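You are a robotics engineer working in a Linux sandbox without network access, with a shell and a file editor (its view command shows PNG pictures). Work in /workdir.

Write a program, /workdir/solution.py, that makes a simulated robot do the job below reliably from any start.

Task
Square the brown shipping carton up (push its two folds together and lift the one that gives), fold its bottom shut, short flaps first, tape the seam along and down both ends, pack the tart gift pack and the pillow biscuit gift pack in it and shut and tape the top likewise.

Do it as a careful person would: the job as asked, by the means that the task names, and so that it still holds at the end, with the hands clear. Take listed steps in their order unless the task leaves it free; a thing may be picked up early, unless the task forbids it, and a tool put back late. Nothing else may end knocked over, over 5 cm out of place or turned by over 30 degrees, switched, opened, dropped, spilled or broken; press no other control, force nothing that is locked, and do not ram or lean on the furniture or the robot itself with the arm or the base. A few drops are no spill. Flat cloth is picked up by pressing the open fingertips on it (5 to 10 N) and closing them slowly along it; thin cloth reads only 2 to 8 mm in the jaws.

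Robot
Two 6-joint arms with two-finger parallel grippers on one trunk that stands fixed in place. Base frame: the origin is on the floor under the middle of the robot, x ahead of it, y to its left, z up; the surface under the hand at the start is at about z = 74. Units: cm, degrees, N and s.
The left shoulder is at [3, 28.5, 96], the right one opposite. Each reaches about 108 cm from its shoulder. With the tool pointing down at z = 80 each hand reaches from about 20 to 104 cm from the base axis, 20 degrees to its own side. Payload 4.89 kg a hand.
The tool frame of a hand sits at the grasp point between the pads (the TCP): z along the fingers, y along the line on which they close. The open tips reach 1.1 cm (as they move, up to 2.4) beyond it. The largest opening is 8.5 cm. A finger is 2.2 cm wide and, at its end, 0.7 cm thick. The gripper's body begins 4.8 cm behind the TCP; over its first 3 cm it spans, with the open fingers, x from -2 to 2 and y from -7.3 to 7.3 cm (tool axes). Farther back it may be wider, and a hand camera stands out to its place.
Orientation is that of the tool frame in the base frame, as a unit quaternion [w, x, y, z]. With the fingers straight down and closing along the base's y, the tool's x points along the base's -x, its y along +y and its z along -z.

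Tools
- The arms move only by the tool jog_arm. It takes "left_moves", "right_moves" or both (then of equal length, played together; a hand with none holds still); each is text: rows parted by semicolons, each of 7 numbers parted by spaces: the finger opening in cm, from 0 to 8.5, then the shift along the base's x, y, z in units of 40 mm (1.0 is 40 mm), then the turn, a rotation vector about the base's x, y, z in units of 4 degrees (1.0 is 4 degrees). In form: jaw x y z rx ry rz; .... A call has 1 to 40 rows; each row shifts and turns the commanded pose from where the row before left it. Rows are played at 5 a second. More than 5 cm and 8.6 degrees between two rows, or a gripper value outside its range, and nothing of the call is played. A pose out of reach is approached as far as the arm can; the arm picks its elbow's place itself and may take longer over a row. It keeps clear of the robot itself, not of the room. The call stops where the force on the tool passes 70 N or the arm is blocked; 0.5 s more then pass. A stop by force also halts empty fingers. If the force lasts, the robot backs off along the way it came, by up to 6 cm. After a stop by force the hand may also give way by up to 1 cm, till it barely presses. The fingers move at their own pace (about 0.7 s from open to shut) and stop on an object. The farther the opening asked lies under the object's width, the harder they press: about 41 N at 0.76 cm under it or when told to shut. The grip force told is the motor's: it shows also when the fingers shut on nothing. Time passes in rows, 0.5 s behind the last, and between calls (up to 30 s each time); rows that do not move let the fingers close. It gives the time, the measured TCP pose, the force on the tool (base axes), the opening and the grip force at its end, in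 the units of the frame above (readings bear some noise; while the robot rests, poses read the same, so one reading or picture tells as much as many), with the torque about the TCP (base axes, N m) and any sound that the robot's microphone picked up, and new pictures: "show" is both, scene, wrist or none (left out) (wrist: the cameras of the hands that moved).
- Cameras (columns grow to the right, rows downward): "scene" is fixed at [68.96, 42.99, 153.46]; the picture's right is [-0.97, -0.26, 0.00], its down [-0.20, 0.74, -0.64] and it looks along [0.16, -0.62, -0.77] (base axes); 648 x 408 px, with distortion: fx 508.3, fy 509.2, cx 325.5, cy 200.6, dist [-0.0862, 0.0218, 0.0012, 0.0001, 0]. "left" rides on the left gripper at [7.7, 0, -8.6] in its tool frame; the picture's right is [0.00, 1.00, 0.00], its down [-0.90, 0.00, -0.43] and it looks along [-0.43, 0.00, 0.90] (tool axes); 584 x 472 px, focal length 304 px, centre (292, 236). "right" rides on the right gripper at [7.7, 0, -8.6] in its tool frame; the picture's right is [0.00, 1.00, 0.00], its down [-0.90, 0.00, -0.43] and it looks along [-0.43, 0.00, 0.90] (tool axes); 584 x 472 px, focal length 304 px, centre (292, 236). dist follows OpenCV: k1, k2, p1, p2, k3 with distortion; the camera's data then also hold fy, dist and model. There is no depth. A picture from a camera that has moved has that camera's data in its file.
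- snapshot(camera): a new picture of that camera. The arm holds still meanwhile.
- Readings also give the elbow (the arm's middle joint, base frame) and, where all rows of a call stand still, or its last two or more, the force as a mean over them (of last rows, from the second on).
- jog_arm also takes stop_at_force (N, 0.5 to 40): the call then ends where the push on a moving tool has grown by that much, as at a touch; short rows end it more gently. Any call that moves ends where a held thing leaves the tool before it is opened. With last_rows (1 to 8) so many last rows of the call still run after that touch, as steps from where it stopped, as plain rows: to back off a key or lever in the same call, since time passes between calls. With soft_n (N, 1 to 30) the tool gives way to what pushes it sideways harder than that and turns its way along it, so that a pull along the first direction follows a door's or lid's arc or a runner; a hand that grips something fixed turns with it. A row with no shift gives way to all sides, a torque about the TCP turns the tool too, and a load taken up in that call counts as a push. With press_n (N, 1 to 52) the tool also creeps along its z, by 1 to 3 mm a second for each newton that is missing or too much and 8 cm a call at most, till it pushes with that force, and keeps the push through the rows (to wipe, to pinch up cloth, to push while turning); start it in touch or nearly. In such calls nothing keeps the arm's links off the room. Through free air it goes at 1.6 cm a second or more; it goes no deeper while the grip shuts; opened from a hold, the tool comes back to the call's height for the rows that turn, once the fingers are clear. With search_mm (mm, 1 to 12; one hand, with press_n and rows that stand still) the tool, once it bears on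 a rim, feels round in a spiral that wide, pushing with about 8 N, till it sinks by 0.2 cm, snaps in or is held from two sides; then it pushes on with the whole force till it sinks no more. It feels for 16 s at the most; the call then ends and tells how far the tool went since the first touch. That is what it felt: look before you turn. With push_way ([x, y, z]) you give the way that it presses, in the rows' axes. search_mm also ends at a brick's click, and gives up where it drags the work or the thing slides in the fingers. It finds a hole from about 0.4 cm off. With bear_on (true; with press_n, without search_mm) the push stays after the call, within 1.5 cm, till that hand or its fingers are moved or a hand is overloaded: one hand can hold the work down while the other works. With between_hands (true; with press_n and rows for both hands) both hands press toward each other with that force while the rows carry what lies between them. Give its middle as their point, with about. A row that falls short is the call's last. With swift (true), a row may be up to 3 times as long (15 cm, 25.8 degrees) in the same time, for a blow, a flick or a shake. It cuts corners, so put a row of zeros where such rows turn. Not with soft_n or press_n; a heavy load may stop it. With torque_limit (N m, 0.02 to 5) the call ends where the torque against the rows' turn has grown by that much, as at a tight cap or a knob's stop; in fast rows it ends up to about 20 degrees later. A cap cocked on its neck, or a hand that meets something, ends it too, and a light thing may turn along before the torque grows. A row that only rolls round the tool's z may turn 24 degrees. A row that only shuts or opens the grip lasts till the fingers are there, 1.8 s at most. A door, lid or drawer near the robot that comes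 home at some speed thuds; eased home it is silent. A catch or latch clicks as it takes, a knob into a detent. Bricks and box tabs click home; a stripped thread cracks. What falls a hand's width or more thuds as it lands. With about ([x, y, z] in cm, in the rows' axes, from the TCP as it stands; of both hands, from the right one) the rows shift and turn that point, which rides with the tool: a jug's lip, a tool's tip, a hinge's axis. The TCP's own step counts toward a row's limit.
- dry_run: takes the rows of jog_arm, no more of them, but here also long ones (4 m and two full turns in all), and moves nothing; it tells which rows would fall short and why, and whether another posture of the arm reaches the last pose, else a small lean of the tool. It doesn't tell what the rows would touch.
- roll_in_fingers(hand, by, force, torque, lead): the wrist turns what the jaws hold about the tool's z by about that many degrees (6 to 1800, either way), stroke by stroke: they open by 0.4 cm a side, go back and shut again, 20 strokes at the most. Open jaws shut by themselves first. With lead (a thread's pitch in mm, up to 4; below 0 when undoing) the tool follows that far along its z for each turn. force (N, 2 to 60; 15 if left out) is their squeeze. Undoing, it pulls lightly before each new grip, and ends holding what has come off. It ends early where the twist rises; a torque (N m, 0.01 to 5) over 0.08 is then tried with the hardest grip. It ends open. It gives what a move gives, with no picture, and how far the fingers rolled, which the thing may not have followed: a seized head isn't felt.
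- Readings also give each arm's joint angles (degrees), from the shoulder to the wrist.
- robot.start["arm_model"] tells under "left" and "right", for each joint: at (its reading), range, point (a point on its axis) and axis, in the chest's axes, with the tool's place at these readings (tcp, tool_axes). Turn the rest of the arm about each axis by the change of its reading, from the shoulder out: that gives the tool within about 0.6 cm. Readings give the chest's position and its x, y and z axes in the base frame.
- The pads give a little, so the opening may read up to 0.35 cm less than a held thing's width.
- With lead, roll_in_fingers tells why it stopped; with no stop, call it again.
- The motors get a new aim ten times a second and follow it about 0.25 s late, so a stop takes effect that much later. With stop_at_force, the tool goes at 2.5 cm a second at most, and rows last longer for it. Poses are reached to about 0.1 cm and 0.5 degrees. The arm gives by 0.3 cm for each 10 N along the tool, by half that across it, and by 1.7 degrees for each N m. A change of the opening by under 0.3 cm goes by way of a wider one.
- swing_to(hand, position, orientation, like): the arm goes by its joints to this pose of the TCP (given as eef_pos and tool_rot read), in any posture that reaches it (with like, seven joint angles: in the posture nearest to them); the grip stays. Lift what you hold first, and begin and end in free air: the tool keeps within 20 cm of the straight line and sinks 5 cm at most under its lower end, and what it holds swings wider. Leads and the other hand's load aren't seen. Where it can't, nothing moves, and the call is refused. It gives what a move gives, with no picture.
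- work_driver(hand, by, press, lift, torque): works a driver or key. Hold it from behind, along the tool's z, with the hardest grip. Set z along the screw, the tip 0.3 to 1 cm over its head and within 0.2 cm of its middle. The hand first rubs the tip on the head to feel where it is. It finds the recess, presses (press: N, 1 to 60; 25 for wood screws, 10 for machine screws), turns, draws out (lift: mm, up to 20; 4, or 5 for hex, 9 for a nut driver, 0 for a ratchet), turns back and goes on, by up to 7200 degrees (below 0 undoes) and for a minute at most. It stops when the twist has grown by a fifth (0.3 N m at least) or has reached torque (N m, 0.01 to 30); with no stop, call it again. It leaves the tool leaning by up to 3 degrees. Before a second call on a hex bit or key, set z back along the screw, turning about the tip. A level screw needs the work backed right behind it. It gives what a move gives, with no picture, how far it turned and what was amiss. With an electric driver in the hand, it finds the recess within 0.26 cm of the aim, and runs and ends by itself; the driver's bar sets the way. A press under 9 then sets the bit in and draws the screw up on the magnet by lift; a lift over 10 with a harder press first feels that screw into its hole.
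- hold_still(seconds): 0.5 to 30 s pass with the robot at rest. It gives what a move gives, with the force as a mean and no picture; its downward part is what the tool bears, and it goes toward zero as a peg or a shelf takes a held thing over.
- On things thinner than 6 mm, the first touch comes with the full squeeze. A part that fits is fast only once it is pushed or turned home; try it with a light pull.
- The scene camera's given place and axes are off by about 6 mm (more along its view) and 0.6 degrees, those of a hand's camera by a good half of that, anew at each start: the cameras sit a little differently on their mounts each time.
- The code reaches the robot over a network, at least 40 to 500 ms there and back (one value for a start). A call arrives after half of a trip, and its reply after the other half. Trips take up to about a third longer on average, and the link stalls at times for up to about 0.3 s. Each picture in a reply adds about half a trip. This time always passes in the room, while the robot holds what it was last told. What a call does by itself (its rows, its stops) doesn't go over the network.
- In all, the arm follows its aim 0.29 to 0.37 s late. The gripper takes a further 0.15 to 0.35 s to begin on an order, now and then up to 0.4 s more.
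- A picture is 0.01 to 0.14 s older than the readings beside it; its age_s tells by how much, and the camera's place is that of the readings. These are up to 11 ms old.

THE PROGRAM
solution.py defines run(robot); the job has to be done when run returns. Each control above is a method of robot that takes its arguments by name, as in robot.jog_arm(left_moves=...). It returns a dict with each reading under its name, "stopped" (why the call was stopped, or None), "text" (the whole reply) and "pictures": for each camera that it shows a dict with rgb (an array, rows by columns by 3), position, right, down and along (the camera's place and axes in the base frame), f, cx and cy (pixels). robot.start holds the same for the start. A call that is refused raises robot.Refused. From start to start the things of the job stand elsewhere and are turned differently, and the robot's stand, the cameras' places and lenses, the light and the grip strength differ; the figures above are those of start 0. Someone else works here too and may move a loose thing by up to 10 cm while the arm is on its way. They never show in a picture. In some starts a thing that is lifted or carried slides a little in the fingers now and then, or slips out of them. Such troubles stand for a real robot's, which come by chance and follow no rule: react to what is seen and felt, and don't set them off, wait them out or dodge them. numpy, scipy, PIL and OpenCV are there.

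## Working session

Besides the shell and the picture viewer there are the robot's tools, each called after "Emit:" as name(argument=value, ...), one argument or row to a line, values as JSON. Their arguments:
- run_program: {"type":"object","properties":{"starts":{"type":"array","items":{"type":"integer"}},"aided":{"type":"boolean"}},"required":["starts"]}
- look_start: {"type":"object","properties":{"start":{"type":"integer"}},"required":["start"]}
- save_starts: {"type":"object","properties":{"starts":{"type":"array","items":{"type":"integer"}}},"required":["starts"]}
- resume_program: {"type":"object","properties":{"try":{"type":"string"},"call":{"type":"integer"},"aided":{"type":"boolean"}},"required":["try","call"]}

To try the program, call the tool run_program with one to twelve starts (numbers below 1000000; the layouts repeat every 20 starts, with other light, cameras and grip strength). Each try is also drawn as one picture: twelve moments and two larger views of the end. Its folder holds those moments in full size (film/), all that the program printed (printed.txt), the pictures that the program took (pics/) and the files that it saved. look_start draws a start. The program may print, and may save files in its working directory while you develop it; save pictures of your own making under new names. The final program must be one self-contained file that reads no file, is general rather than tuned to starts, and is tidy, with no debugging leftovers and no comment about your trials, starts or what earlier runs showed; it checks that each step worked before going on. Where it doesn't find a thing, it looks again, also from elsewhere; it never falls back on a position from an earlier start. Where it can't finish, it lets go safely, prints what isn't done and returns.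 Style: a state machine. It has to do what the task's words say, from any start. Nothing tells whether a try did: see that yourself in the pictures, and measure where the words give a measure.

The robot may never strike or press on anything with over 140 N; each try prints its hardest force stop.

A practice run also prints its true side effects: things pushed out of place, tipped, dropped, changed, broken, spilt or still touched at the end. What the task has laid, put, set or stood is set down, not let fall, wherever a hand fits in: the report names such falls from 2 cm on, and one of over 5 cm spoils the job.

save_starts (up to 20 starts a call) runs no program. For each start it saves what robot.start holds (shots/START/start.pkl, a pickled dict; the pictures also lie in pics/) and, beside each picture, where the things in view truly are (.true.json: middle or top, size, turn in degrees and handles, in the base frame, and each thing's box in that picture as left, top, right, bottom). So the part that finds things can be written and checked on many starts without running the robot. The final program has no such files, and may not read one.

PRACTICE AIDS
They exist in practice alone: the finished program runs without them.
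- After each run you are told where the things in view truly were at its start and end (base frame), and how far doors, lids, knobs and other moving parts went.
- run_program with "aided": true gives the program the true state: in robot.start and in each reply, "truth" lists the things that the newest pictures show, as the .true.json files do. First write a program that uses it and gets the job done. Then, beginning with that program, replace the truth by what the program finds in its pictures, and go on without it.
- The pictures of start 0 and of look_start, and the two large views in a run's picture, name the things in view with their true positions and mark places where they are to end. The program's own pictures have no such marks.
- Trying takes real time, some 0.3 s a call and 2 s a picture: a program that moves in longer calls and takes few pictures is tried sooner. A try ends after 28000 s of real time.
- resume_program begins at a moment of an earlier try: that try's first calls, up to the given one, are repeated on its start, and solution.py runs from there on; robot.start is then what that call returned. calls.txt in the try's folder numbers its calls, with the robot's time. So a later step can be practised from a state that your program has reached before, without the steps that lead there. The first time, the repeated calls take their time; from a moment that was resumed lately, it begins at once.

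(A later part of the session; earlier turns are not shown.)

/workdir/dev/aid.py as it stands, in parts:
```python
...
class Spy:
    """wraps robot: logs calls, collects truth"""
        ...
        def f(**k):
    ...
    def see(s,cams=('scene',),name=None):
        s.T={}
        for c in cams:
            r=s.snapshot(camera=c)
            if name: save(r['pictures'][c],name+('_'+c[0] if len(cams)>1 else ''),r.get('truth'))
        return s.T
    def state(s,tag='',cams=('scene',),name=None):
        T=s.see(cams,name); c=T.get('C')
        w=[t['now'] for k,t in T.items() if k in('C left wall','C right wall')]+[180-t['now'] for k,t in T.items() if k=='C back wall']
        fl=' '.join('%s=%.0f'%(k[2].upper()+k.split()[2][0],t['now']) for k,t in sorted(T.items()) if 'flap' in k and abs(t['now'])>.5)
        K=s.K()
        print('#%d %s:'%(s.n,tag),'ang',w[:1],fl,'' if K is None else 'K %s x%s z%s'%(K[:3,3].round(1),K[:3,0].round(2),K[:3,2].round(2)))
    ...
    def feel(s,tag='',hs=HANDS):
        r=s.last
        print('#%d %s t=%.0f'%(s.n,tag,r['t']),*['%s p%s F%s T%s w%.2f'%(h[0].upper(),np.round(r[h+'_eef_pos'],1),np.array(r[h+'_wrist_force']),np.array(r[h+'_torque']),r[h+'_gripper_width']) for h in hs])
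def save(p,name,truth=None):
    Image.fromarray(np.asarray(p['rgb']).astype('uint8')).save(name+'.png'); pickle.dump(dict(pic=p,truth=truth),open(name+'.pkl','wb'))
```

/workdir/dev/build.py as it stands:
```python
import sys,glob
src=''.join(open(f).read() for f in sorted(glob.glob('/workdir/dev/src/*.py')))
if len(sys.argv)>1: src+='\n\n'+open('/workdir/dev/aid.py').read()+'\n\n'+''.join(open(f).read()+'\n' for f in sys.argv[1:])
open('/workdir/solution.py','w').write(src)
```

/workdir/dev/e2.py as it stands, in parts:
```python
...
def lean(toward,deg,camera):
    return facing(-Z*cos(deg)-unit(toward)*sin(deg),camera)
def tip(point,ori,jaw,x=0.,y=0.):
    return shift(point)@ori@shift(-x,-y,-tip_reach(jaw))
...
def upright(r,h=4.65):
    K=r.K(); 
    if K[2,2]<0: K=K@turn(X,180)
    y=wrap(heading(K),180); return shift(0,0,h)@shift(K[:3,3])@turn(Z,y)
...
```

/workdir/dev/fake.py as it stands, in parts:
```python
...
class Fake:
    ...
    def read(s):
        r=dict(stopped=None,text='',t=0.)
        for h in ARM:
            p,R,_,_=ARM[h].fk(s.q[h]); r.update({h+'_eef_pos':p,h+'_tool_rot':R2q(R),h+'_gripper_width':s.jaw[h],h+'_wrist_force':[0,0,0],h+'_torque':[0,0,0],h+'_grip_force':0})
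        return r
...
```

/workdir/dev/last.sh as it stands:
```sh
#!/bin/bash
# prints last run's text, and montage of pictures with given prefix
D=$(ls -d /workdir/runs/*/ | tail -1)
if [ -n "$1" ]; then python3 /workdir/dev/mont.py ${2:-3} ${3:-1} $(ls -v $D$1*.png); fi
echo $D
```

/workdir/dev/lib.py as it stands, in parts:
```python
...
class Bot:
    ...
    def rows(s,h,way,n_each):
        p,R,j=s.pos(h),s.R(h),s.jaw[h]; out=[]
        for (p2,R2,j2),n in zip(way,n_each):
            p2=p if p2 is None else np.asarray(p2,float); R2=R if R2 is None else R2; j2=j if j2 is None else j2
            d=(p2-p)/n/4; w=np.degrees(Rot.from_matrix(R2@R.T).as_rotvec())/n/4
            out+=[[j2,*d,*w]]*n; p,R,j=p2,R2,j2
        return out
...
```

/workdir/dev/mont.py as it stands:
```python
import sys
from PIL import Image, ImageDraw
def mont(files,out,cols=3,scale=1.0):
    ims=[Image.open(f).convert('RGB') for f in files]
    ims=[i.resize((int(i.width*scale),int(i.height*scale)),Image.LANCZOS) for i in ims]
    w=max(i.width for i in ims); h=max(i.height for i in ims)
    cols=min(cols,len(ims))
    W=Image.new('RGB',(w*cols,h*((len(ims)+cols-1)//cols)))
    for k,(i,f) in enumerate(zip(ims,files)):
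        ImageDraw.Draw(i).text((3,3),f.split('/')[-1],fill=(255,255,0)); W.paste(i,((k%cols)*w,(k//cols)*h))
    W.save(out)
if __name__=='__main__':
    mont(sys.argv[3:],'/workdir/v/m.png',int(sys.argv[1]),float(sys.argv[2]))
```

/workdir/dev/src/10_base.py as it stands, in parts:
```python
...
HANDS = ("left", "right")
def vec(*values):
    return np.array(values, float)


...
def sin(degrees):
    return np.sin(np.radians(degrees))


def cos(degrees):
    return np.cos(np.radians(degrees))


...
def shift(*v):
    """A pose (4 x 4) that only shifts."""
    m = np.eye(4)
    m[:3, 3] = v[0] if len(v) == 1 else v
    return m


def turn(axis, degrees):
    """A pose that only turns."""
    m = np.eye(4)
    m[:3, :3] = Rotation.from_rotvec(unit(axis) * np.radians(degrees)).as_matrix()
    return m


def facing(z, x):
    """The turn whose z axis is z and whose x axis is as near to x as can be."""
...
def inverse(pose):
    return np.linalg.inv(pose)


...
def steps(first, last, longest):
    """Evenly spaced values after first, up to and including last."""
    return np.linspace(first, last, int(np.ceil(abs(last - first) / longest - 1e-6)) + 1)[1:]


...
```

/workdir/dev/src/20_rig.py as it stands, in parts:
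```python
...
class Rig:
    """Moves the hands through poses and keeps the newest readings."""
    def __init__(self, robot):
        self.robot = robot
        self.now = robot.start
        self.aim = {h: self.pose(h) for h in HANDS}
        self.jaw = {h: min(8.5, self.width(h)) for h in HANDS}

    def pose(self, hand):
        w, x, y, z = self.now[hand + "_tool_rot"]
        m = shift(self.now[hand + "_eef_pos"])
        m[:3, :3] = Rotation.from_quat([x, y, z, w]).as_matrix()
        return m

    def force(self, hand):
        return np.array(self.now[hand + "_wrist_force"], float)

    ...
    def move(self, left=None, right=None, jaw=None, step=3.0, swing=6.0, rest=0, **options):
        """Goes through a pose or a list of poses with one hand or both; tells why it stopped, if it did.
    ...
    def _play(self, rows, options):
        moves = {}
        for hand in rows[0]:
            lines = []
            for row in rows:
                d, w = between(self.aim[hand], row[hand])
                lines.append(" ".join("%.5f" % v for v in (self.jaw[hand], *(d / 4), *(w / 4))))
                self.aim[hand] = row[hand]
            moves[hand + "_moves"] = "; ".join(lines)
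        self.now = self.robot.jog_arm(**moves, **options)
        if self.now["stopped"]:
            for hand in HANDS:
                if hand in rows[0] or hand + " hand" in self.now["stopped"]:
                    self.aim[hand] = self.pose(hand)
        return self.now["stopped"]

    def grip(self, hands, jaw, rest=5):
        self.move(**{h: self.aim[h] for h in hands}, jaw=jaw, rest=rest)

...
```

Emit:
resume_program(
  try="011_start19",
  call=67,
  aided=true,
)

```text
start 19: the program ran to its end; ended at 181 s after 34 calls; force stops 0; side effects: parcel back bottom is still touched; parcel front bottom is still touched; picture: runs/012_start19/film.png
truly, at the start (base frame, cm): brown shipping carton middle [76.4, -8.3, 74.2], turned -91.0 degrees; tart gift pack middle [73.0, 10.5, 75.9], turned 12.0 degrees; brown shipping carton inside top [72.0, -8.2, 81.3], turned -91.0 degrees; pillow biscuit gift pack middle [91.5, 10.1, 75.9], turned 178.0 degrees; brown shipping carton back bottom flap middle [67.5, -22.1, 75.1], turned to 0.0 degrees (shut 90.0, open 0.0); blue tape gun middle [74.3, -44.5, 76.9], turned 2.0 degrees; brown shipping carton back wall middle [76.1, -22.3, 75.1], turned to 178.0 degrees (shut 90.0, open 0.0); brown shipping carton back top flap middle [84.7, -22.5, 75.1], turned to 0.0 degrees (shut 90.0, open 0.0); brown shipping carton front bottom flap middle [67.8, -8.2, 74.2], turned to 0.0 degrees (shut 90.0, open 0.0); brown shipping carton left bottom flap middle [68.3, -5.1, 74.8], turned to 0.0 degrees (shut 90.0, open 0.0); brown shipping carton left wall middle [76.5, -5.3, 74.8], turned to 2.0 degrees (shut 90.0, open 0.0); brown shipping carton front top flap middle [85.1, -8.5, 74.2], turned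 to 0.0 degrees (shut 90.0, open 0.0); brown shipping carton left top flap middle [84.7, -5.5, 74.8], turned to 0.0 degrees (shut 90.0, open 0.0)
truly, at the end (base frame, cm): brown shipping carton middle [64.0, -18.5, 86.1], turned -17.0 degrees; tart gift pack middle [73.0, 10.5, 75.9], turned 12.0 degrees; brown shipping carton inside top [66.1, -11.7, 90.6], turned -17.0 degrees; pillow biscuit gift pack middle [91.5, 10.1, 75.9], turned 178.0 degrees; brown shipping carton left bottom flap middle [60.0, -9.9, 90.8], turned to 89.6 degrees (shut 90.0, open 0.0); brown shipping carton front bottom flap middle [65.0, -15.1, 91.3], turned to 89.3 degrees (shut 90.0, open 0.0); brown shipping carton back bottom flap middle [67.6, -8.4, 91.2], turned to 89.5 degrees (shut 90.0, open 0.0); brown shipping carton left wall middle [56.6, -8.7, 86.1], turned to 88.0 degrees (shut 90.0, open 0.0); brown shipping carton back wall middle [68.7, -4.9, 86.1], turned to 92.0 degrees (shut 90.0, open 0.0); brown shipping carton right bottom flap middle [72.7, -13.6, 90.8], turned to 89.7 degrees (shut 90.0, open 0.0); brown shipping carton left top flap middle [56.6, -8.7, 77.9], turned to 0.0 degrees (shut 90.0, open 0.0); brown shipping carton right wall middle [76.1, -14.7, 86.1], turned to 88.0 degrees (shut 90.0, open 0.0); brown shipping carton front top flap middle [64.0, -18.6, 77.5], turned to -0.4 degrees (shut 90.0, open 0.0); brown shipping carton right top flap middle [76.0, -14.8, 77.9], turned to -0.0 degrees (shut 90.0, open 0.0); blue tape gun middle [74.3, -44.5, 76.9], turned 2.0 degrees
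truly, parts that move: brown shipping carton back bottom flap turns from 90 (shut) to 0 (open) degrees: 0 at the start, -1.8 to 90.1 on the way, 89.5 at the end; brown shipping carton back wall turns from 90 (shut) to 0 (open) degrees: 178 at the start, 45 to 178 on the way, 92 at the end; brown shipping carton back top flap turns from 90 (shut) to 0 (open) degrees: 0 at the start, 0 to 3.4 on the way, 1.9 at the end; brown shipping carton front bottom flap turns from 90 (shut) to 0 (open) degrees: 0 at the start, -1.5 to 90.3 on the way, 89.3 at the end; brown shipping carton left bottom flap turns from 90 (shut) to 0 (open) degrees: 0 at the start, -28.8 to 149.9 on the way, 89.6 at the end; brown shipping carton left wall turns from 90 (shut) to 0 (open) degrees: 2 at the start, 2 to 135 on the way, 88 at the end; brown shipping carton front top flap turns from 90 (shut) to 0 (open) degrees: 0 at the start, -1.7 to 0.6 on the way, -0.4 at the end; brown shipping carton left top flap turns from 90 (shut) to 0 (open) degrees: 0 at the start, 0 to 0 on the way, 0 at the end
4.3  88.7] F[-1.9  1.3  0.4] T[ 0.08  0.06 -0.03] w0.02
#10 : ang [86.8] Bb=-1 Bt=1 Fb=-1 Lb=150 Rb=148 K [ 66.3 -12.3  86.1] x[ 0.95 -0.31  0.  ] z[-0. -0.  1.]
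  !11 stopped in row 3 (left hand): the arm was blocked (hand on something outside); the commanded pose is now the m 
#12 back: ang [86.7] Bb=-1 Bt=1 Fb=-1 Lb=145 Rb=143 K [ 66.3 -12.3  86.2] x[ 0.95 -0.3   0.  ] z[-0.  0.  1.]
#14 free: ang [87.2] Bb=-1 Bt=1 Fb=-1 Lb=97 Rb=98 K [ 66.3 -12.3  86.1] x[ 0.95 -0.31  0.  ] z[-0. -0.  1.]
#17 10 t=161 L p[69.4 -3.9 99.5] F[1.5 2.5 1.6] T[-0.03 -0.01  0.  ] w4.02 R p[ 63.6 -20.8  97.8] F[-1.1 -3.9  2.6] T[ 0.   -0.01  0.01] w0.02
#18 : ang [87.2] Bb=10 Bt=1 Fb=10 Lb=90 Rb=90 K [ 66.3 -12.5  86.1] x[ 0.95 -0.31 -0.  ] z[-0. -0.  1.]
#19 25 t=163 L p[69.  -5.3 99.2] F[3.  2.2 3. ] T[-0.01  0.01 -0.02] w4.20 R p[ 64.  -19.6  97.4] F[-1.6 -3.8  6.7] T[ 0.06 -0.05  0.02] w0.02
#20 : ang [87.2] Bb=18 Bt=2 Fb=23 Ft=-1 Lb=90 Rb=88 K [ 66.3 -12.4  86.1] x[ 0.95 -0.31 -0.  ] z[ 0. -0.  1.]
#21 40 t=166 L p[68.4 -6.6 98.5] F[1.5 2.3 3.8] T[-0.04  0.    0.02] w4.38 R p[ 64.4 -18.7  96.6] F[-1.5 -2.1  6. ] T[ 0.1  -0.01  0.01] w0.02
#22 : ang [87.7] Bb=27 Bt=1 Fb=38 Lb=88 Rb=88 K [ 66.2 -12.5  86.1] x[ 0.95 -0.31  0.  ] z[0. 0. 1.]
#23 55 t=168 L p[68.2 -7.6 97.3] F[1.1 5.2 1.5] T[0.02 0.03 0.  ] w4.38 R p[ 64.8 -17.3  95.9] F[-1.  -5.1  2.1] T[-0.02 -0.05 -0.02] w0.02
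#24 : ang [87.2] Bb=42 Bt=3 Fb=49 Ft=-1 Lb=89 Rb=88 K [ 66.4 -11.7  86.1] x[ 0.96 -0.29 -0.  ] z[ 0. -0.  1.]
#25 R90 t=171 L p[68.2 -7.6 97.3] F[1.5 3.4 1.3] T[ 0.05  0.02 -0.04] w4.38 R p[ 65.1 -16.3  93.9] F[-2.  -4.2 15.3] T[ 0.01  0.03 -0.02] w0.02
#26 : ang [87.2] Bb=43 Bt=3 Fb=90 Ft=-2 Lb=90 Rb=90 K [ 66.4 -11.6  86.1] x[ 0.95 -0.3  -0.  ] z[0. 0. 1.]
#27 L90 t=175 L p[62.  -7.1 94.4] F[3.7 1.4 6.5] T[ 0.06 -0.07 -0.02] w4.30 R p[ 65.1 -16.2  93.9] F[-2.6 -1.6 15.4] T[0.03 0.06 0.03] w0.02
#28 : ang [88.0] Bb=74 Bt=3 Fb=90 Ft=-2 Lb=90 Rb=90 K [ 66.3 -11.6  86.1] x[ 0.96 -0.29 -0.  ] z[0. 0. 1.]
#29 straddle t=178 L p[ 60.8 -10.7  93.8] F[ 0.6 -0.4  5.8] T[ 0.02 -0.02  0.  ] w4.01 R p[ 65.1 -16.2  93.9] F[-1.4 -2.6 15.5] T[-0.02  0.    0.  ] w0.02
#30 : ang [88.0] Bb=90 Bt=3 Fb=90 Ft=-1 Lb=90 Rb=90 K [ 66.3 -11.6  86.1] x[ 0.96 -0.29 -0.  ] z[ 0. -0.  1.]
#31 alone t=180 L p[ 60.7 -10.7  93.9] F[-0.7 -0.6  7.7] T[0.03 0.   0.  ] w3.95 R p[ 65.1 -24.1 105.3] F[0.1 0.4 0.5] T[0.   0.   0.02] w0.02
#34 : ang [88.0] Bb=90 Bt=2 Fb=89 Lb=90 Rb=90 K [ 66.3 -11.7  86.1] x[ 0.96 -0.3  -0.  ] z[0. 0. 1.]
```

```bash
cd /workdir && head -c -1300 $(dev/last.sh shut 3 .7)printed.txt
```

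```text
#1 : ang [86.2] Bb=-1 Fb=-2 Ft=1 Lb=140 Rb=144 K [ 67.6 -12.7  86.1] x[ 0.96 -0.29  0.  ] z[-0. -0.  1.]
#3 held: ang [86.1] Bb=-1 Fb=-2 Ft=1 Lb=140 Rb=144 K [ 67.6 -12.7  86.1] x[ 0.96 -0.29  0.  ] z[-0. -0.  1.]
#5 back: ang [87.2] Bb=-1 Fb=-1 Ft=1 Lb=84 Rb=87 K [ 66.3 -12.3  86.1] x[ 0.95 -0.31  0.  ] z[-0. -0.  1.]
  !7  left hand out of reach, approached as far as the arm can: row 2 (row 2: the arm would meet the other arm; short by 0.2 cm and 3.0 degrees)
#7 155 t=149 L p[ 60.8 -10.6  89.3] F[0.5 0.3 3.4] T[-0.01 -0.03 -0.01] w0.01 R p[ 71.4 -14.   89.2] F[-1.1  1.3  1.2] T[-0.01  0.05  0.01] w0.02
#8 : ang [86.8] Bb=-1 Fb=-1 Lb=140 Rb=138 K [ 66.3 -12.3  86.2] x[ 0.95 -0.3   0.  ] z[-0.  0.  1.]
#9 165 t=151 L p[ 60.  -10.3  88.8] F[ 3.1 -1.2  0.4] T[-0.02 -0.04  0.  ] w0.01 R p[ 72.2 -14.3  88.7] F[-1.9  1.3  0.4] T[ 0.08  0.06 -0.03] w0.02
#10 : ang [86.8] Bb=-1 Bt=1 Fb=-1 Lb=150 Rb=148 K [ 66.3 -12.3  86.1] x[ 0.95 -0.31  0.  ] z[-0. -0.  1.]
  !11 stopped in row 3 (left hand): the arm was blocked (hand on something outside); the commanded pose is now the m 
#12 back: ang [86.7] Bb=-1 Bt=1 Fb=-1 Lb=145 Rb=143 K [ 66.3 -12.3  86.2] x[ 0.95 -0.3   0.  ] z[-0.  0.  1.]
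#14 free: ang [87.2] Bb=-1 Bt=1 Fb=-1 Lb=97 Rb=98 K [ 66.3 -12.3  86.1] x[ 0.95 -0.31  0.  ] z[-0. -0.  1.]
#17 10 t=161 L p[69.4 -3.9 99.5] F[1.5 2.5 1.6] T[-0.03 -0.01  0.  ] w4.02 R p[ 63.6 -20.8  97.8] F[-1.1 -3.9  2.6] T[ 0.   -0.01  0.01] w0.02
#18 : ang [87.2] Bb=10 Bt=1 Fb=10 Lb=90 Rb=90 K [ 66.3 -12.5  86.1] x[ 0.95 -0.31 -0.  ] z[-0. -0.  1.]
#19 25 t=163 L p[69.  -5.3 99.2] F[3.  2.2 3. ] T[-0.01  0.01 -0.02] w4.20 R p[ 64.  -19.6  97.4] F[-1.6 -3.8  6.7] T[ 0.06 -0.05  0.02] w0.02
#20 : ang [87.2] Bb=18 Bt=2 Fb=23 Ft=-1 Lb=90 Rb=88 K [ 66.3 -12.4  86.1] x[ 0.95 -0.31 -0.  ] z[ 0. -0.  1.]
#21 40 t=166 L p[68.4 -6.6 98.5] F[1.5 2.3 3.8] T[-0.04  0.    0.02] w4.38 R p[ 64.4 -18.7  96.6] F[-1.5 -2.1  6. ] T[ 0.1  -0.01  0.01] w0.02
#22 : ang [87.7] Bb=27 Bt=1 Fb=38 Lb=88 Rb=88 K [ 66.2 -12.
```

```bash
cd /workdir && tail -3 runs/012_start19/calls.txt | cut -c1-150
python3 - <<'EOF'
s=open('dev/e3.py').read(); open('dev/e3.py','w').write(s[:s.index('def run')]+s[s.index('def run'):].replace('def run','def run3'))
EOF
cat > dev/e4.py <<'EOF'
GRIP=shift(-20.8,3.1,0)@facing(X-Z,-X-Z)
UP=np.array([[0,1,0,0],[0,0,-1,0],[-1,0,0,0],[0,0,0,1.]])
def gun_at(B,x,z,t): return B@shift(x,0,z)@turn(Y,-t)@UP@GRIP
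def pick(g,r):
    r.see(('scene','right')); t=r.T['blue tape gun']; G0=shift(t['centre'])@turn(Z,t['yaw'])@shift(13.95,-4.9,0); P=G0@GRIP
    g.move(right=shift(0,3,16)@P,jaw=6); g.move(right=shift(0,0,5)@P); g.move(right=P,step=1.5); g.grip(['right'],0); r.feel('gun',['right'])
    g.move(right=[shift(0,0,3)@P,shift(-5,8,25)@P]); return G0
def where(g,r,B,tag):
    G=inverse(B)@g.pose('right')@inverse(GRIP); f=lambda h:(B[:3,:3].T@g.force(h)).round(1)
    print('#%d'%r.n,tag,'roller',G[:3,3].round(1),'R',f('right'),'L',f('left'))
def run(robot):
    r=Spy(robot); g=Rig(r); g.jaw['left']=4; g.aim['left']=shift(0,0,-.35)@g.aim['left']; g.move(left=g.aim['left']); r.state(); B=upright(r,5.4)
    pick(g,r)
    g.move(right=[gun_at(B,8,8,0),gun_at(B,13.5,3,0),gun_at(B,13.5,-4.5,0)],rest=3); where(g,r,B,'pre'); r.state('',('scene','right','left'),'a')
    g.move(right=gun_at(B,10.8,-4.5,0),step=.4,rest=3); where(g,r,B,'touch')
    g.move(right=gun_at(B,10.8,-1,0),step=.5,rest=3); where(g,r,B,'up'); r.state('',('scene','right','left'),'b')
    g.move(right=[gun_at(B,10.35+.45*cos(a),.9*sin(a),0) for a in steps(0,90,15)]+[gun_at(B,8,.85,0)],step=.5,rest=3); where(g,r,B,'over')
    g.move(right=gun_at(B,3,.85,0),step=.7,rest=3); where(g,r,B,'top'); r.state('',('scene','right','left'),'c')
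    print([k for k in r.T if not k.startswith('C')]); print(r.last['text'][-600:])
EOF
python3 dev/build.py dev/e2.py dev/e3.py dev/e4.py
```

```text
99 180.0 s snapshot
100 180.4 s snapshot
101 180.7 s snapshot
```

Emit:
resume_program(
  try="012_start19",
  call=98,
  aided=true,
)

```text
start 19: the program ran to its end; ended at 214 s after 23 calls; force stops 0; side effects: parcel back bottom is still touched; parcel front bottom is still touched; parcel gun is still touched; picture: runs/013_start19/film.png
truly, at the start (base frame, cm): brown shipping carton middle [76.4, -8.3, 74.2], turned -91.0 degrees; tart gift pack middle [73.0, 10.5, 75.9], turned 12.0 degrees; brown shipping carton inside top [72.0, -8.2, 81.3], turned -91.0 degrees; pillow biscuit gift pack middle [91.5, 10.1, 75.9], turned 178.0 degrees; brown shipping carton back bottom flap middle [67.5, -22.1, 75.1], turned to 0.0 degrees (shut 90.0, open 0.0); blue tape gun middle [74.3, -44.5, 76.9], turned 2.0 degrees; brown shipping carton back wall middle [76.1, -22.3, 75.1], turned to 178.0 degrees (shut 90.0, open 0.0); brown shipping carton back top flap middle [84.7, -22.5, 75.1], turned to 0.0 degrees (shut 90.0, open 0.0); brown shipping carton front bottom flap middle [67.8, -8.2, 74.2], turned to 0.0 degrees (shut 90.0, open 0.0); brown shipping carton left bottom flap middle [68.3, -5.1, 74.8], turned to 0.0 degrees (shut 90.0, open 0.0); brown shipping carton left wall middle [76.5, -5.3, 74.8], turned to 2.0 degrees (shut 90.0, open 0.0); brown shipping carton front top flap middle [85.1, -8.5, 74.2], turned to 0.0 degrees (shut 90.0, open 0.0); brown shipping carton left top flap middle [84.7, -5.5, 74.8], turned to 0.0 degrees (shut 90.0, open 0.0)
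truly, at the end (base frame, cm): brown shipping carton middle [64.0, -18.4, 86.1], turned -17.0 degrees; tart gift pack middle [73.0, 10.5, 75.9], turned 12.0 degrees; brown shipping carton inside top [66.1, -11.5, 90.6], turned -17.0 degrees; pillow biscuit gift pack middle [91.5, 10.1, 75.9], turned 178.0 degrees; brown shipping carton left bottom flap middle [59.9, -9.7, 90.8], turned to 90.0 degrees (shut 90.0, open 0.0); brown shipping carton front bottom flap middle [65.1, -15.0, 91.2], turned to 90.3 degrees (shut 90.0, open 0.0); brown shipping carton back bottom flap middle [67.4, -8.2, 91.2], turned to 90.3 degrees (shut 90.0, open 0.0); brown shipping carton left wall middle [56.5, -8.6, 86.1], turned to 88.7 degrees (shut 90.0, open 0.0); blue tape gun middle [73.9, -13.6, 106.7], turned 56.0 degrees; brown shipping carton back wall middle [68.5, -4.7, 86.1], turned to 91.3 degrees (shut 90.0, open 0.0); brown shipping carton left top flap middle [56.5, -8.6, 77.9], turned to 0.0 degrees (shut 90.0, open 0.0); brown shipping carton right wall middle [76.0, -14.5, 86.1], turned to 88.7 degrees (shut 90.0, open 0.0); brown shipping carton front top flap middle [64.0, -18.5, 77.5], turned to -1.2 degrees (shut 90.0, open 0.0)
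truly, parts that move: brown shipping carton back bottom flap turns from 90 (shut) to 0 (open) degrees: 0 at the start, -1.4 to 90.3 on the way, 90.3 at the end; brown shipping carton back wall turns from 90 (shut) to 0 (open) degrees: 178 at the start, 91.3 to 178 on the way, 91.3 at the end; brown shipping carton back top flap turns from 90 (shut) to 0 (open) degrees: 0 at the start, 0 to 3.5 on the way, 2.1 at the end; brown shipping carton front bottom flap turns from 90 (shut) to 0 (open) degrees: 0 at the start, -1.5 to 90.3 on the way, 90.3 at the end; brown shipping carton left bottom flap turns from 90 (shut) to 0 (open) degrees: 0 at the start, 0 to 150.8 on the way, 90 at the end; brown shipping carton left wall turns from 90 (shut) to 0 (open) degrees: 2 at the start, 2 to 88.7 on the way, 88.7 at the end; brown shipping carton front top flap turns from 90 (shut) to 0 (open) degrees: 0 at the start, -2.6 to 0.6 on the way, -1.2 at the end; brown shipping carton left top flap turns from 90 (shut) to 0 (open) degrees: 0 at the start, 0 to 0 on the way, 0 at the end
#2 : ang [88.7] Bb=90 Fb=90 Lb=90 Rb=90 K [ 66.2 -11.6  86.1] x[ 0.96 -0.29  0.  ] z[0. 0. 1.]
#8 gun t=190 R p[ 67.5 -46.6  76.8] F[-0.1 -0.7 -0.1] T[ 0.05 -0.05  0.05] w2.30
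#10 pre roller [13.5  0.3 -4.5] R [ 0.5 -0.3 -4.1] L [-0.5 -1.2  8.1]
#13 : ang [88.7] Bb=90 Fb=90 Ft=-1 Lb=90 Rb=90 K [ 66.2 -11.6  86.1] x[ 0.96 -0.29  0.  ] z[0. 0. 1.]
  !14  heard: rip
#14 touch roller [11.5 -0.1 -4.6] R [ 5.5  1.2 -3.8] L [-1.8 -1.5 10.1]
  !15  heard: rip
#15 up roller [11.3 -0.1 -1.1] R [ 4.2 -0.5 -4. ] L [-1.8 -0.7  8.5]
#18 : ang [88.7] Bb=90 Fb=90 Ft=-1 Lb=90 Rb=90 K [ 66.2 -11.6  86.2] x[ 0.96 -0.29  0.  ] z[-0.  0.  1.]
  !19  heard: rip
#19 over roller [ 7.9 -0.1  1.2] R [ 1.2 -0.6  3.9] L [-0.4 -0.8  7.2]
  !20  heard: rip, rip
#20 top roller [ 2.8 -0.   1.3] R [ 0.4 -0.1  5.2] L [-0.6 -1.6  7.3]
#23 : ang [88.7] Bb=90 Fb=90 Ft=-1 Lb=90 Rb=90 K [ 66.2 -11.6  86.1] x[ 0.96 -0.29 -0.  ] z[0. 0. 1.]
['tart gift pack', 'pillow biscuit gift pack', 'blue tape gun']
.3, 137.6, 95.9, 16.8]
left_elbow: [24.25, 28.08, 131.56]
right_eef_pos: [72.06, -13.32, 113.57]
right_tool_rot: [-0.23, 0.743, 0.551, 0.304]
right_wrist_force: [0.4, -0.2, 5.2]
right_mean force: [1.11, -0.22, 5.23]
right_torque: [-0.02, 0.15, 0.0]
right_gripper_width: 2.3
right_grip_force: 20.9
right_joint angles: [-1.0, 17.9, 0.0, 84.3, 117.0, 47.2, 111.7]
right_elbow: [19.28, -41.76, 136.34]
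right joints allow a turn about the tool's z of: [60.0, -280.0]
chest position: [-0.03, -0.0, 96.0]
chest axes: [[1.0, 0.0, 0.0003], [0.0, 1.0, 0.0], [-0.0003, 0.0, 1.0]]
heard: rip, rip
stops so far: 1
```

```bash
cd /workdir && D=$(dev/last.sh); head -c -1300 ${D}printed.txt; python3 dev/mont.py 3 .75 $D{a,b,c}_{s,r,l}.png
```

```text
#2 : ang [88.7] Bb=90 Fb=90 Lb=90 Rb=90 K [ 66.2 -11.6  86.1] x[ 0.96 -0.29  0.  ] z[0. 0. 1.]
#8 gun t=190 R p[ 67.5 -46.6  76.8] F[-0.1 -0.7 -0.1] T[ 0.05 -0.05  0.05] w2.30
#10 pre roller [13.5  0.3 -4.5] R [ 0.5 -0.3 -4.1] L [-0.5 -1.2  8.1]
#13 : ang [88.7] Bb=90 Fb=90 Ft=-Traceback (most recent call last):
  File "/workdir/dev/mont.py", line 13, in <module>
    mont(sys.argv[3:],'/workdir/v/m.png',int(sys.argv[1]),float(sys.argv[2]))
    ~~~~^^^^^^^^^^^^^^^^^^^^^^^^^^^^^^^^^^^^^^^^^^^^^^^^^^^^^^^^^^^^^^^^^^^^^
  File "/workdir/dev/mont.py", line 4, in mont
    ims=[Image.open(f).convert('RGB') for f in files]
         ~~~~~~~~~~^^^
    fp = builtins.open(filename, "rb")
FileNotFoundError: [Errno 2] No such file or directory: '.png'
```

View /workdir/v/m.png

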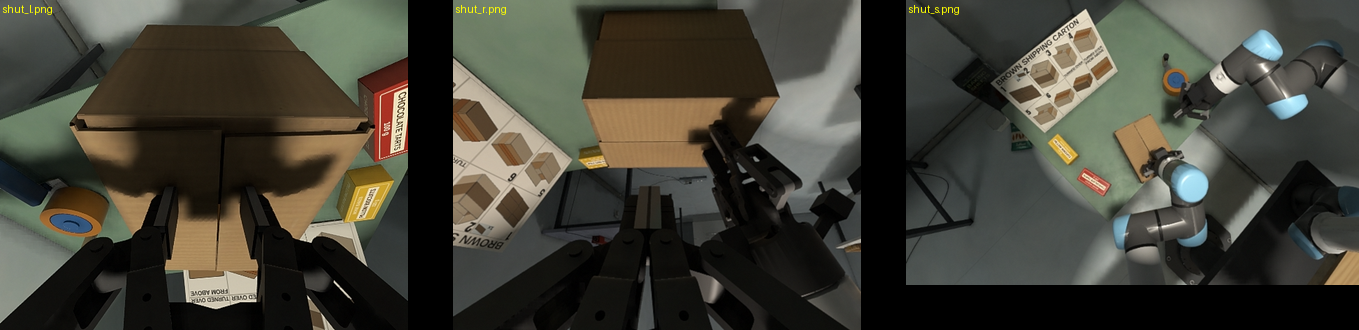

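```bash
cd /workdir && D=$(dev/last.sh); python3 dev/mont.py 3 .75 ${D}{b,c}_{s,r,l}.png; grep -n . ${D}calls.txt | tail -12 | cut -c1-60
```

```text
110:110 199.4 s snapshot
111:111 199.8 s snapshot
112:112 202.9 s jog_arm
113:113 205.6 s jog_arm
114:114 205.7 s snapshot
115:115 206.0 s snapshot
116:116 206.4 s snapshot
117:117 210.6 s jog_arm
118:118 213.5 s jog_arm
119:119 213.6 s snapshot
120:120 213.9 s snapshot
121:121 214.2 s snapshot
```

View /workdir/v/m.png

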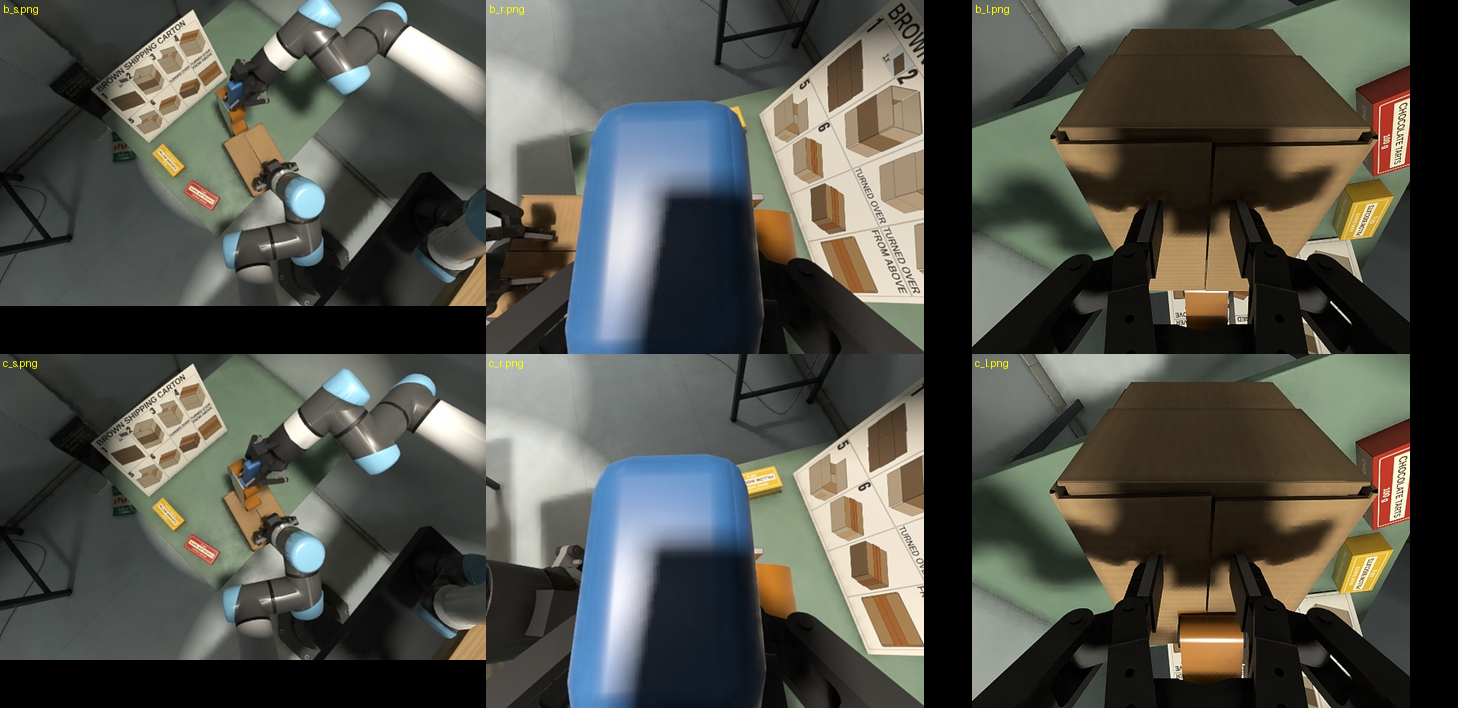

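```bash
cd /workdir
python3 - <<'EOF'
s=open('dev/e4.py').read(); open('dev/e4.py','w').write(s.replace('def run(','def run4('))
EOF
cat > dev/e5.py <<'EOF'
def run(robot):
    r=Spy(robot); g=Rig(r); g.jaw['left']=4; g.jaw['right']=0; r.state(); B=upright(r,5.4)
    g.aim['left']=shift(0,0,-.25)@g.aim['left']; g.aim['right']=gun_at(B,3,.85,0)
    hold=lambda z: B@tip(vec(-2,5.3,z),lean(Y,35,Y),4,x=1.1)
    g.move(left=[shift(0,0,2)@g.aim['left'],shift(B[:3,:3]@vec(-2,7,3))@g.aim['left'],hold(2)]); r.state('off',('scene','left'),'a')
    g.move(left=hold(-.4),step=.5,rest=3); where(g,r,B,'held')
    g.move(right=[gun_at(B,x,.8,55*(3-x)/12) for x in steps(3,-9,1)],rest=3); where(g,r,B,'end'); r.state()
    g.move(right=[gun_at(B,-10.35-.55*sin(a),.8*cos(a)-.3*sin(a),55) for a in steps(-10,90,20)],step=.5,rest=3); where(g,r,B,'corner')
    g.move(right=gun_at(B,-10.9,-5,55),step=.6,rest=3); where(g,r,B,'down'); r.state('',('scene','left'),'b')
    for t in (48,42,36,30):
        g.move(right=gun_at(B,-10.9,-5,t),swing=2,rest=3); where(g,r,B,t)
    r.state('',('scene','left'),'c')
    g.move(right=gun_at(B,-14,-5,30),step=.6,rest=3); where(g,r,B,'away')
    g.move(right=gun_at(B,-18,-2,30),step=.8,rest=3); where(g,r,B,'away'); r.state('',('scene','left'),'d')
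EOF
python3 dev/build.py dev/e2.py dev/e3.py dev/e4.py dev/e5.py
```

```text
(no output)
```

Emit:
resume_program(
  try="013_start19",
  call=118,
  aided=true,
)

```text
start 19: the program ran to its end; ended at 244 s after 21 calls; force stops 0; side effects: parcel back bottom is still touched; parcel gun is still touched; picture: runs/014_start19/film.png
truly, at the start (base frame, cm): brown shipping carton middle [76.4, -8.3, 74.2], turned -91.0 degrees; tart gift pack middle [73.0, 10.5, 75.9], turned 12.0 degrees; brown shipping carton inside top [72.0, -8.2, 81.3], turned -91.0 degrees; pillow biscuit gift pack middle [91.5, 10.1, 75.9], turned 178.0 degrees; brown shipping carton back bottom flap middle [67.5, -22.1, 75.1], turned to 0.0 degrees (shut 90.0, open 0.0); blue tape gun middle [74.3, -44.5, 76.9], turned 2.0 degrees; brown shipping carton back wall middle [76.1, -22.3, 75.1], turned to 178.0 degrees (shut 90.0, open 0.0); brown shipping carton back top flap middle [84.7, -22.5, 75.1], turned to 0.0 degrees (shut 90.0, open 0.0); brown shipping carton front bottom flap middle [67.8, -8.2, 74.2], turned to 0.0 degrees (shut 90.0, open 0.0); brown shipping carton left bottom flap middle [68.3, -5.1, 74.8], turned to 0.0 degrees (shut 90.0, open 0.0); brown shipping carton left wall middle [76.5, -5.3, 74.8], turned to 2.0 degrees (shut 90.0, open 0.0); brown shipping carton front top flap middle [85.1, -8.5, 74.2], turned to 0.0 degrees (shut 90.0, open 0.0); brown shipping carton left top flap middle [84.7, -5.5, 74.8], turned to 0.0 degrees (shut 90.0, open 0.0)
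truly, at the end (base frame, cm): brown shipping carton middle [64.2, -17.8, 86.1], turned -19.0 degrees; tart gift pack middle [73.0, 10.5, 75.9], turned 12.0 degrees; brown shipping carton inside top [66.5, -11.0, 90.6], turned -19.0 degrees; pillow biscuit gift pack middle [91.5, 10.1, 75.9], turned 178.0 degrees; brown shipping carton back bottom flap middle [68.0, -7.7, 91.2], turned to 90.3 degrees (shut 90.0, open 0.0); brown shipping carton left bottom flap middle [60.4, -9.0, 90.8], turned to 90.0 degrees (shut 90.0, open 0.0); brown shipping carton back wall middle [69.1, -4.3, 86.1], turned to 91.3 degrees (shut 90.0, open 0.0); brown shipping carton front bottom flap middle [65.4, -14.4, 91.2], turned to 90.3 degrees (shut 90.0, open 0.0); brown shipping carton right bottom flap middle [73.0, -13.1, 90.8], turned to 90.0 degrees (shut 90.0, open 0.0); blue tape gun middle [46.2, -7.5, 103.5], turned -45.0 degrees; brown shipping carton left wall middle [57.0, -7.8, 86.1], turned to 88.7 degrees (shut 90.0, open 0.0); brown shipping carton right wall middle [76.3, -14.3, 86.1], turned to 88.7 degrees (shut 90.0, open 0.0); brown shipping carton back top flap middle [69.1, -4.5, 77.5], turned to 3.4 degrees (shut 90.0, open 0.0); brown shipping carton left top flap middle [57.0, -7.8, 77.9], turned to 0.0 degrees (shut 90.0, open 0.0); brown shipping carton right top flap middle [76.3, -14.3, 77.9], turned to -0.0 degrees (shut 90.0, open 0.0)
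truly, parts that move: brown shipping carton back bottom flap turns from 90 (shut) to 0 (open) degrees: 0 at the start, 0 to 90.3 on the way, 90.3 at the end; brown shipping carton back wall turns from 90 (shut) to 0 (open) degrees: 178 at the start, 91.3 to 178 on the way, 91.3 at the end; brown shipping carton back top flap turns from 90 (shut) to 0 (open) degrees: 0 at the start, 0 to 3.6 on the way, 3.4 at the end; brown shipping carton front bottom flap turns from 90 (shut) to 0 (open) degrees: 0 at the start, 0 to 90.3 on the way, 90.3 at the end; brown shipping carton left bottom flap turns from 90 (shut) to 0 (open) degrees: 0 at the start, 0 to 90 on the way, 90 at the end; brown shipping carton left wall turns from 90 (shut) to 0 (open) degrees: 2 at the start, 2 to 88.7 on the way, 88.7 at the end; brown shipping carton front top flap turns from 90 (shut) to 0 (open) degrees: 0 at the start, -1.2 to 0 on the way, -0.4 at the end; brown shipping carton left top flap turns from 90 (shut) to 0 (open) degrees: 0 at the start, 0 to 0 on the way, 0 at the end
#1 : ang [88.7] Bb=90 Fb=90 Ft=-1 Lb=90 Rb=90 K [ 66.3 -11.6  86.1] x[ 0.96 -0.29  0.  ] z[0. 0. 1.]
  !2 stopped in row 3 (left hand): the held thing left the tool; the commanded pose is now the measured one 
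#4 off: ang [88.7] Bb=90 Bt=2 Fb=90 Ft=-1 Lb=90 Rb=90 K [ 66.2 -11.6  86.1] x[ 0.96 -0.29 -0.  ] z[ 0. -0.  1.]
#5 held roller [ 2.9 -0.1  1.3] R [-0.1  0.3 -3.8] L [-2.1 -1.1  5.2]
  !6  heard: rip, snap, rip
#6 end roller [-8.6 -0.3  1.4] R [0.2 0.1 1.3] L [-0.6 -1.1  5.2]
#7 : ang [88.7] Bb=90 Fb=90 Lb=90 Rb=90 K [ 66.7 -11.   86.1] x[ 0.95 -0.32 -0.  ] z[0. 0. 1.]
  !8  heard: rip
#8 corner roller [-10.6   0.1   1. ] R [-3.1  1.4  7.5] L [-0.9 -0.3  4.6]
#9 down roller [-10.3  -0.   -3.6] R [-0.3  0.3  4.5] L [-1.  -0.7  5.3]
#11 : ang [88.7] Bb=90 Bt=4 Fb=90 Lb=90 Rb=90 K [ 66.7 -11.1  86.1] x[ 0.95 -0.32 -0.  ] z[0. 0. 1.]
#12 48 roller [-10.4  -0.2  -3.7] R [-1.   0.9  5.2] L [-0.4 -0.7  5.6]
#13 42 roller [-10.3  -0.1  -3.7] R [-0.3  1.1  5.6] L [-1.3 -1.6  4.5]
#14 36 roller [-10.2  -0.2  -3.7] R [-1.4  0.9  6.7] L [-0.3 -1.1  5.9]
#15 30 roller [-10.3  -0.2  -3.8] R [-1.1  1.   6.3] L [ 0.  -1.   5.6]
#17 : ang [88.7] Bb=90 Bt=3 Fb=90 Lb=90 Rb=90 K [ 66.7 -11.1  86.1] x[ 0.95 -0.32 -0.  ] z[0. 0. 1.]
#18 away roller [-13.2  -0.4  -4. ] R [1.4 0.1 5.2] L [-0.6 -1.7  5.3]
  !19  heard: snap
#19 away roller [-18.2  -0.   -1.6] R [-0.1 -0.2 -4.3] L [-0.7  0.4  5. ]
#21 : ang [88.7] Bb=90 Bt=3 Fb=90 Lb=90 Rb=90 K [ 66.7 -11.   86.1] x[ 0.95 -0.32 -0.  ] z[ 0. -0.  1.]
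```

```bash
cd /workdir && D=$(dev/last.sh); head -c -1300 ${D}printed.txt; python3 dev/mont.py 4 .65 ${D}{a,b,c,d}_s.png ${D}{a,b,c,d}_l.png
```

```text
#1 : ang [88.7] Bb=90 Fb=90 Ft=-1 Lb=90 Rb=90 K [ 66.3 -11.6  86.1] x[ 0.96 -0.29  0.  ] z[0. 0. 1.]
  !2 stopped in row 3 (left hand): the held thing left the tool; the commanded pose is now the measured
```

View /workdir/v/m.png

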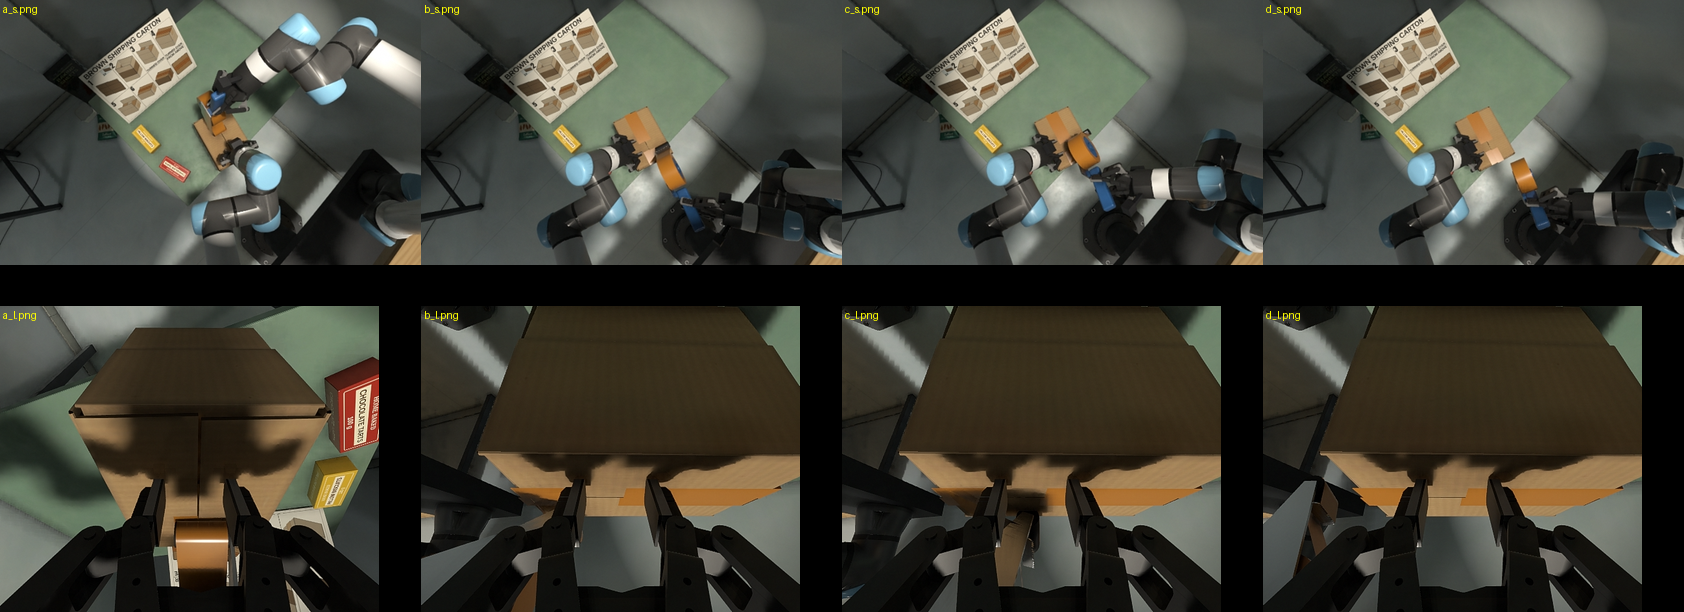

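```bash
cd /workdir && D=$(dev/last.sh); python3 - <<EOF
from PIL import Image
ims=[Image.open('${D}%s_s.png'%k).crop((250,130,430,300)).resize((540,510),Image.LANCZOS) for k in 'bd']+[Image.open('${D}%s_l.png'%k).crop((30,180,584,400)) for k in 'bd']
o=Image.new('RGB',(1640,510)); o.paste(ims[0],(0,0)); o.paste(ims[1],(540,0)); o.paste(ims[2],(1080,0)); o.paste(ims[3],(1080,250)); o.save('v/m.png')
EOF
```

```text
(no output)
```

View /workdir/v/m.png

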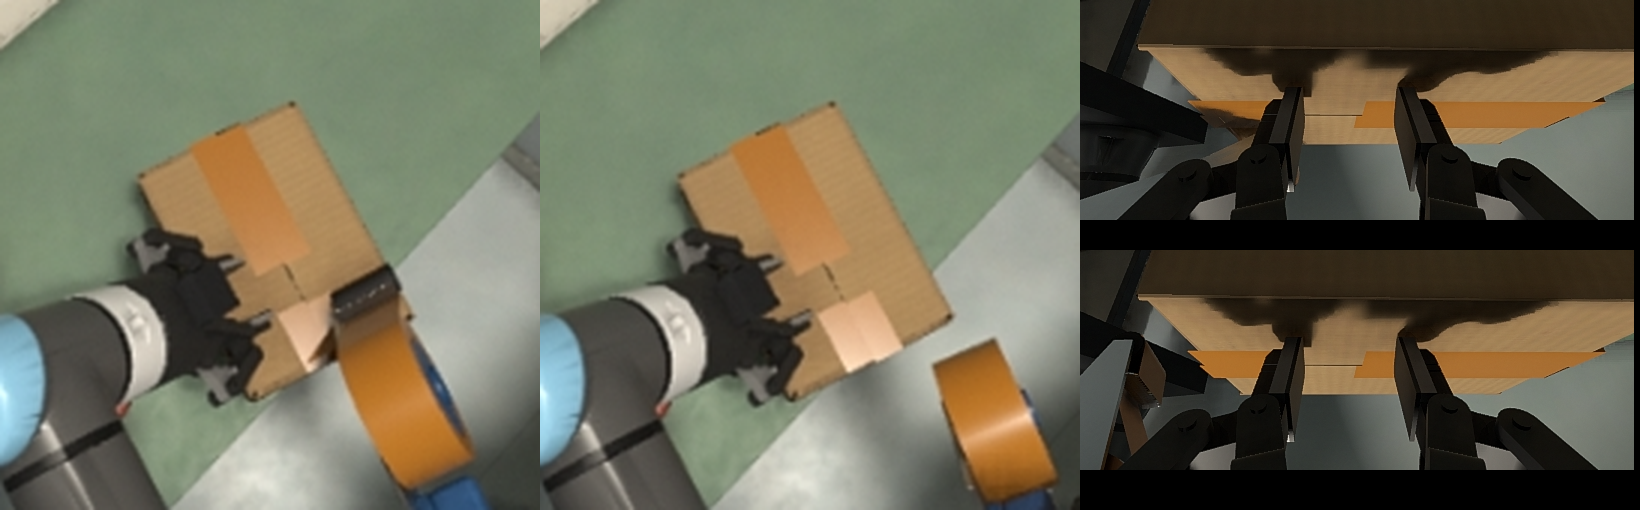

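```bash
cd /workdir
python3 - <<'EOF'
s=open('dev/src/20_rig.py').read()
s=s.replace("""            for hand in HANDS:
                if hand in rows[0] or hand + " hand" in self.now["stopped"]:
                    self.aim[hand] = self.pose(hand)
""","""            self.aim = {h: self.pose(h) for h in HANDS}
""")
open('dev/src/20_rig.py','w').write(s)
EOF
cat > dev/e5.py <<'EOF'
def run(robot):
    r=Spy(robot); g=Rig(r); g.jaw['left']=4; g.jaw['right']=0; r.state(); B=upright(r,5.4)
    g.aim['left']=shift(0,0,-.25)@g.aim['left']; g.aim['right']=gun_at(B,3,.85,0)
    hold=lambda z: B@tip(vec(-2,5.3,z),lean(Y,35,Y),4.6,x=1.1)
    g.move(left=[shift(0,0,2)@g.aim['left'],shift(B[:3,:3]@vec(-2,7,3))@g.aim['left'],hold(2)],jaw=4.6)
    g.move(left=hold(-.6),step=.5,rest=3); where(g,r,B,'held')
    def go(x,z,t=0,**k):
        g.move(right=gun_at(B,x,z,t),step=.6,rest=3); where(g,r,B,(x,z)); return 'snap' in r.last['text']
    for z in (.6,1.1,1.4,1.6,1.8,2.1,2.5,3,4):
        if go(3,z): break
    go(4,2); go(4,.9); go(2,.9); go(2,1.55)
    for x in (1,0,-1,-2,-3):
        if go(x,1.55): break
    r.state('',('scene','left'),'a')
    go(-3,.9); go(-5,.9); go(-5,1.9)
    for x in (-5.5,-6,-7,-8):
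        if go(x,1.9): break
    r.state('',('scene','left'),'b')
EOF
python3 dev/build.py dev/e2.py dev/e3.py dev/e4.py dev/e5.py
```

```text
(no output)
```

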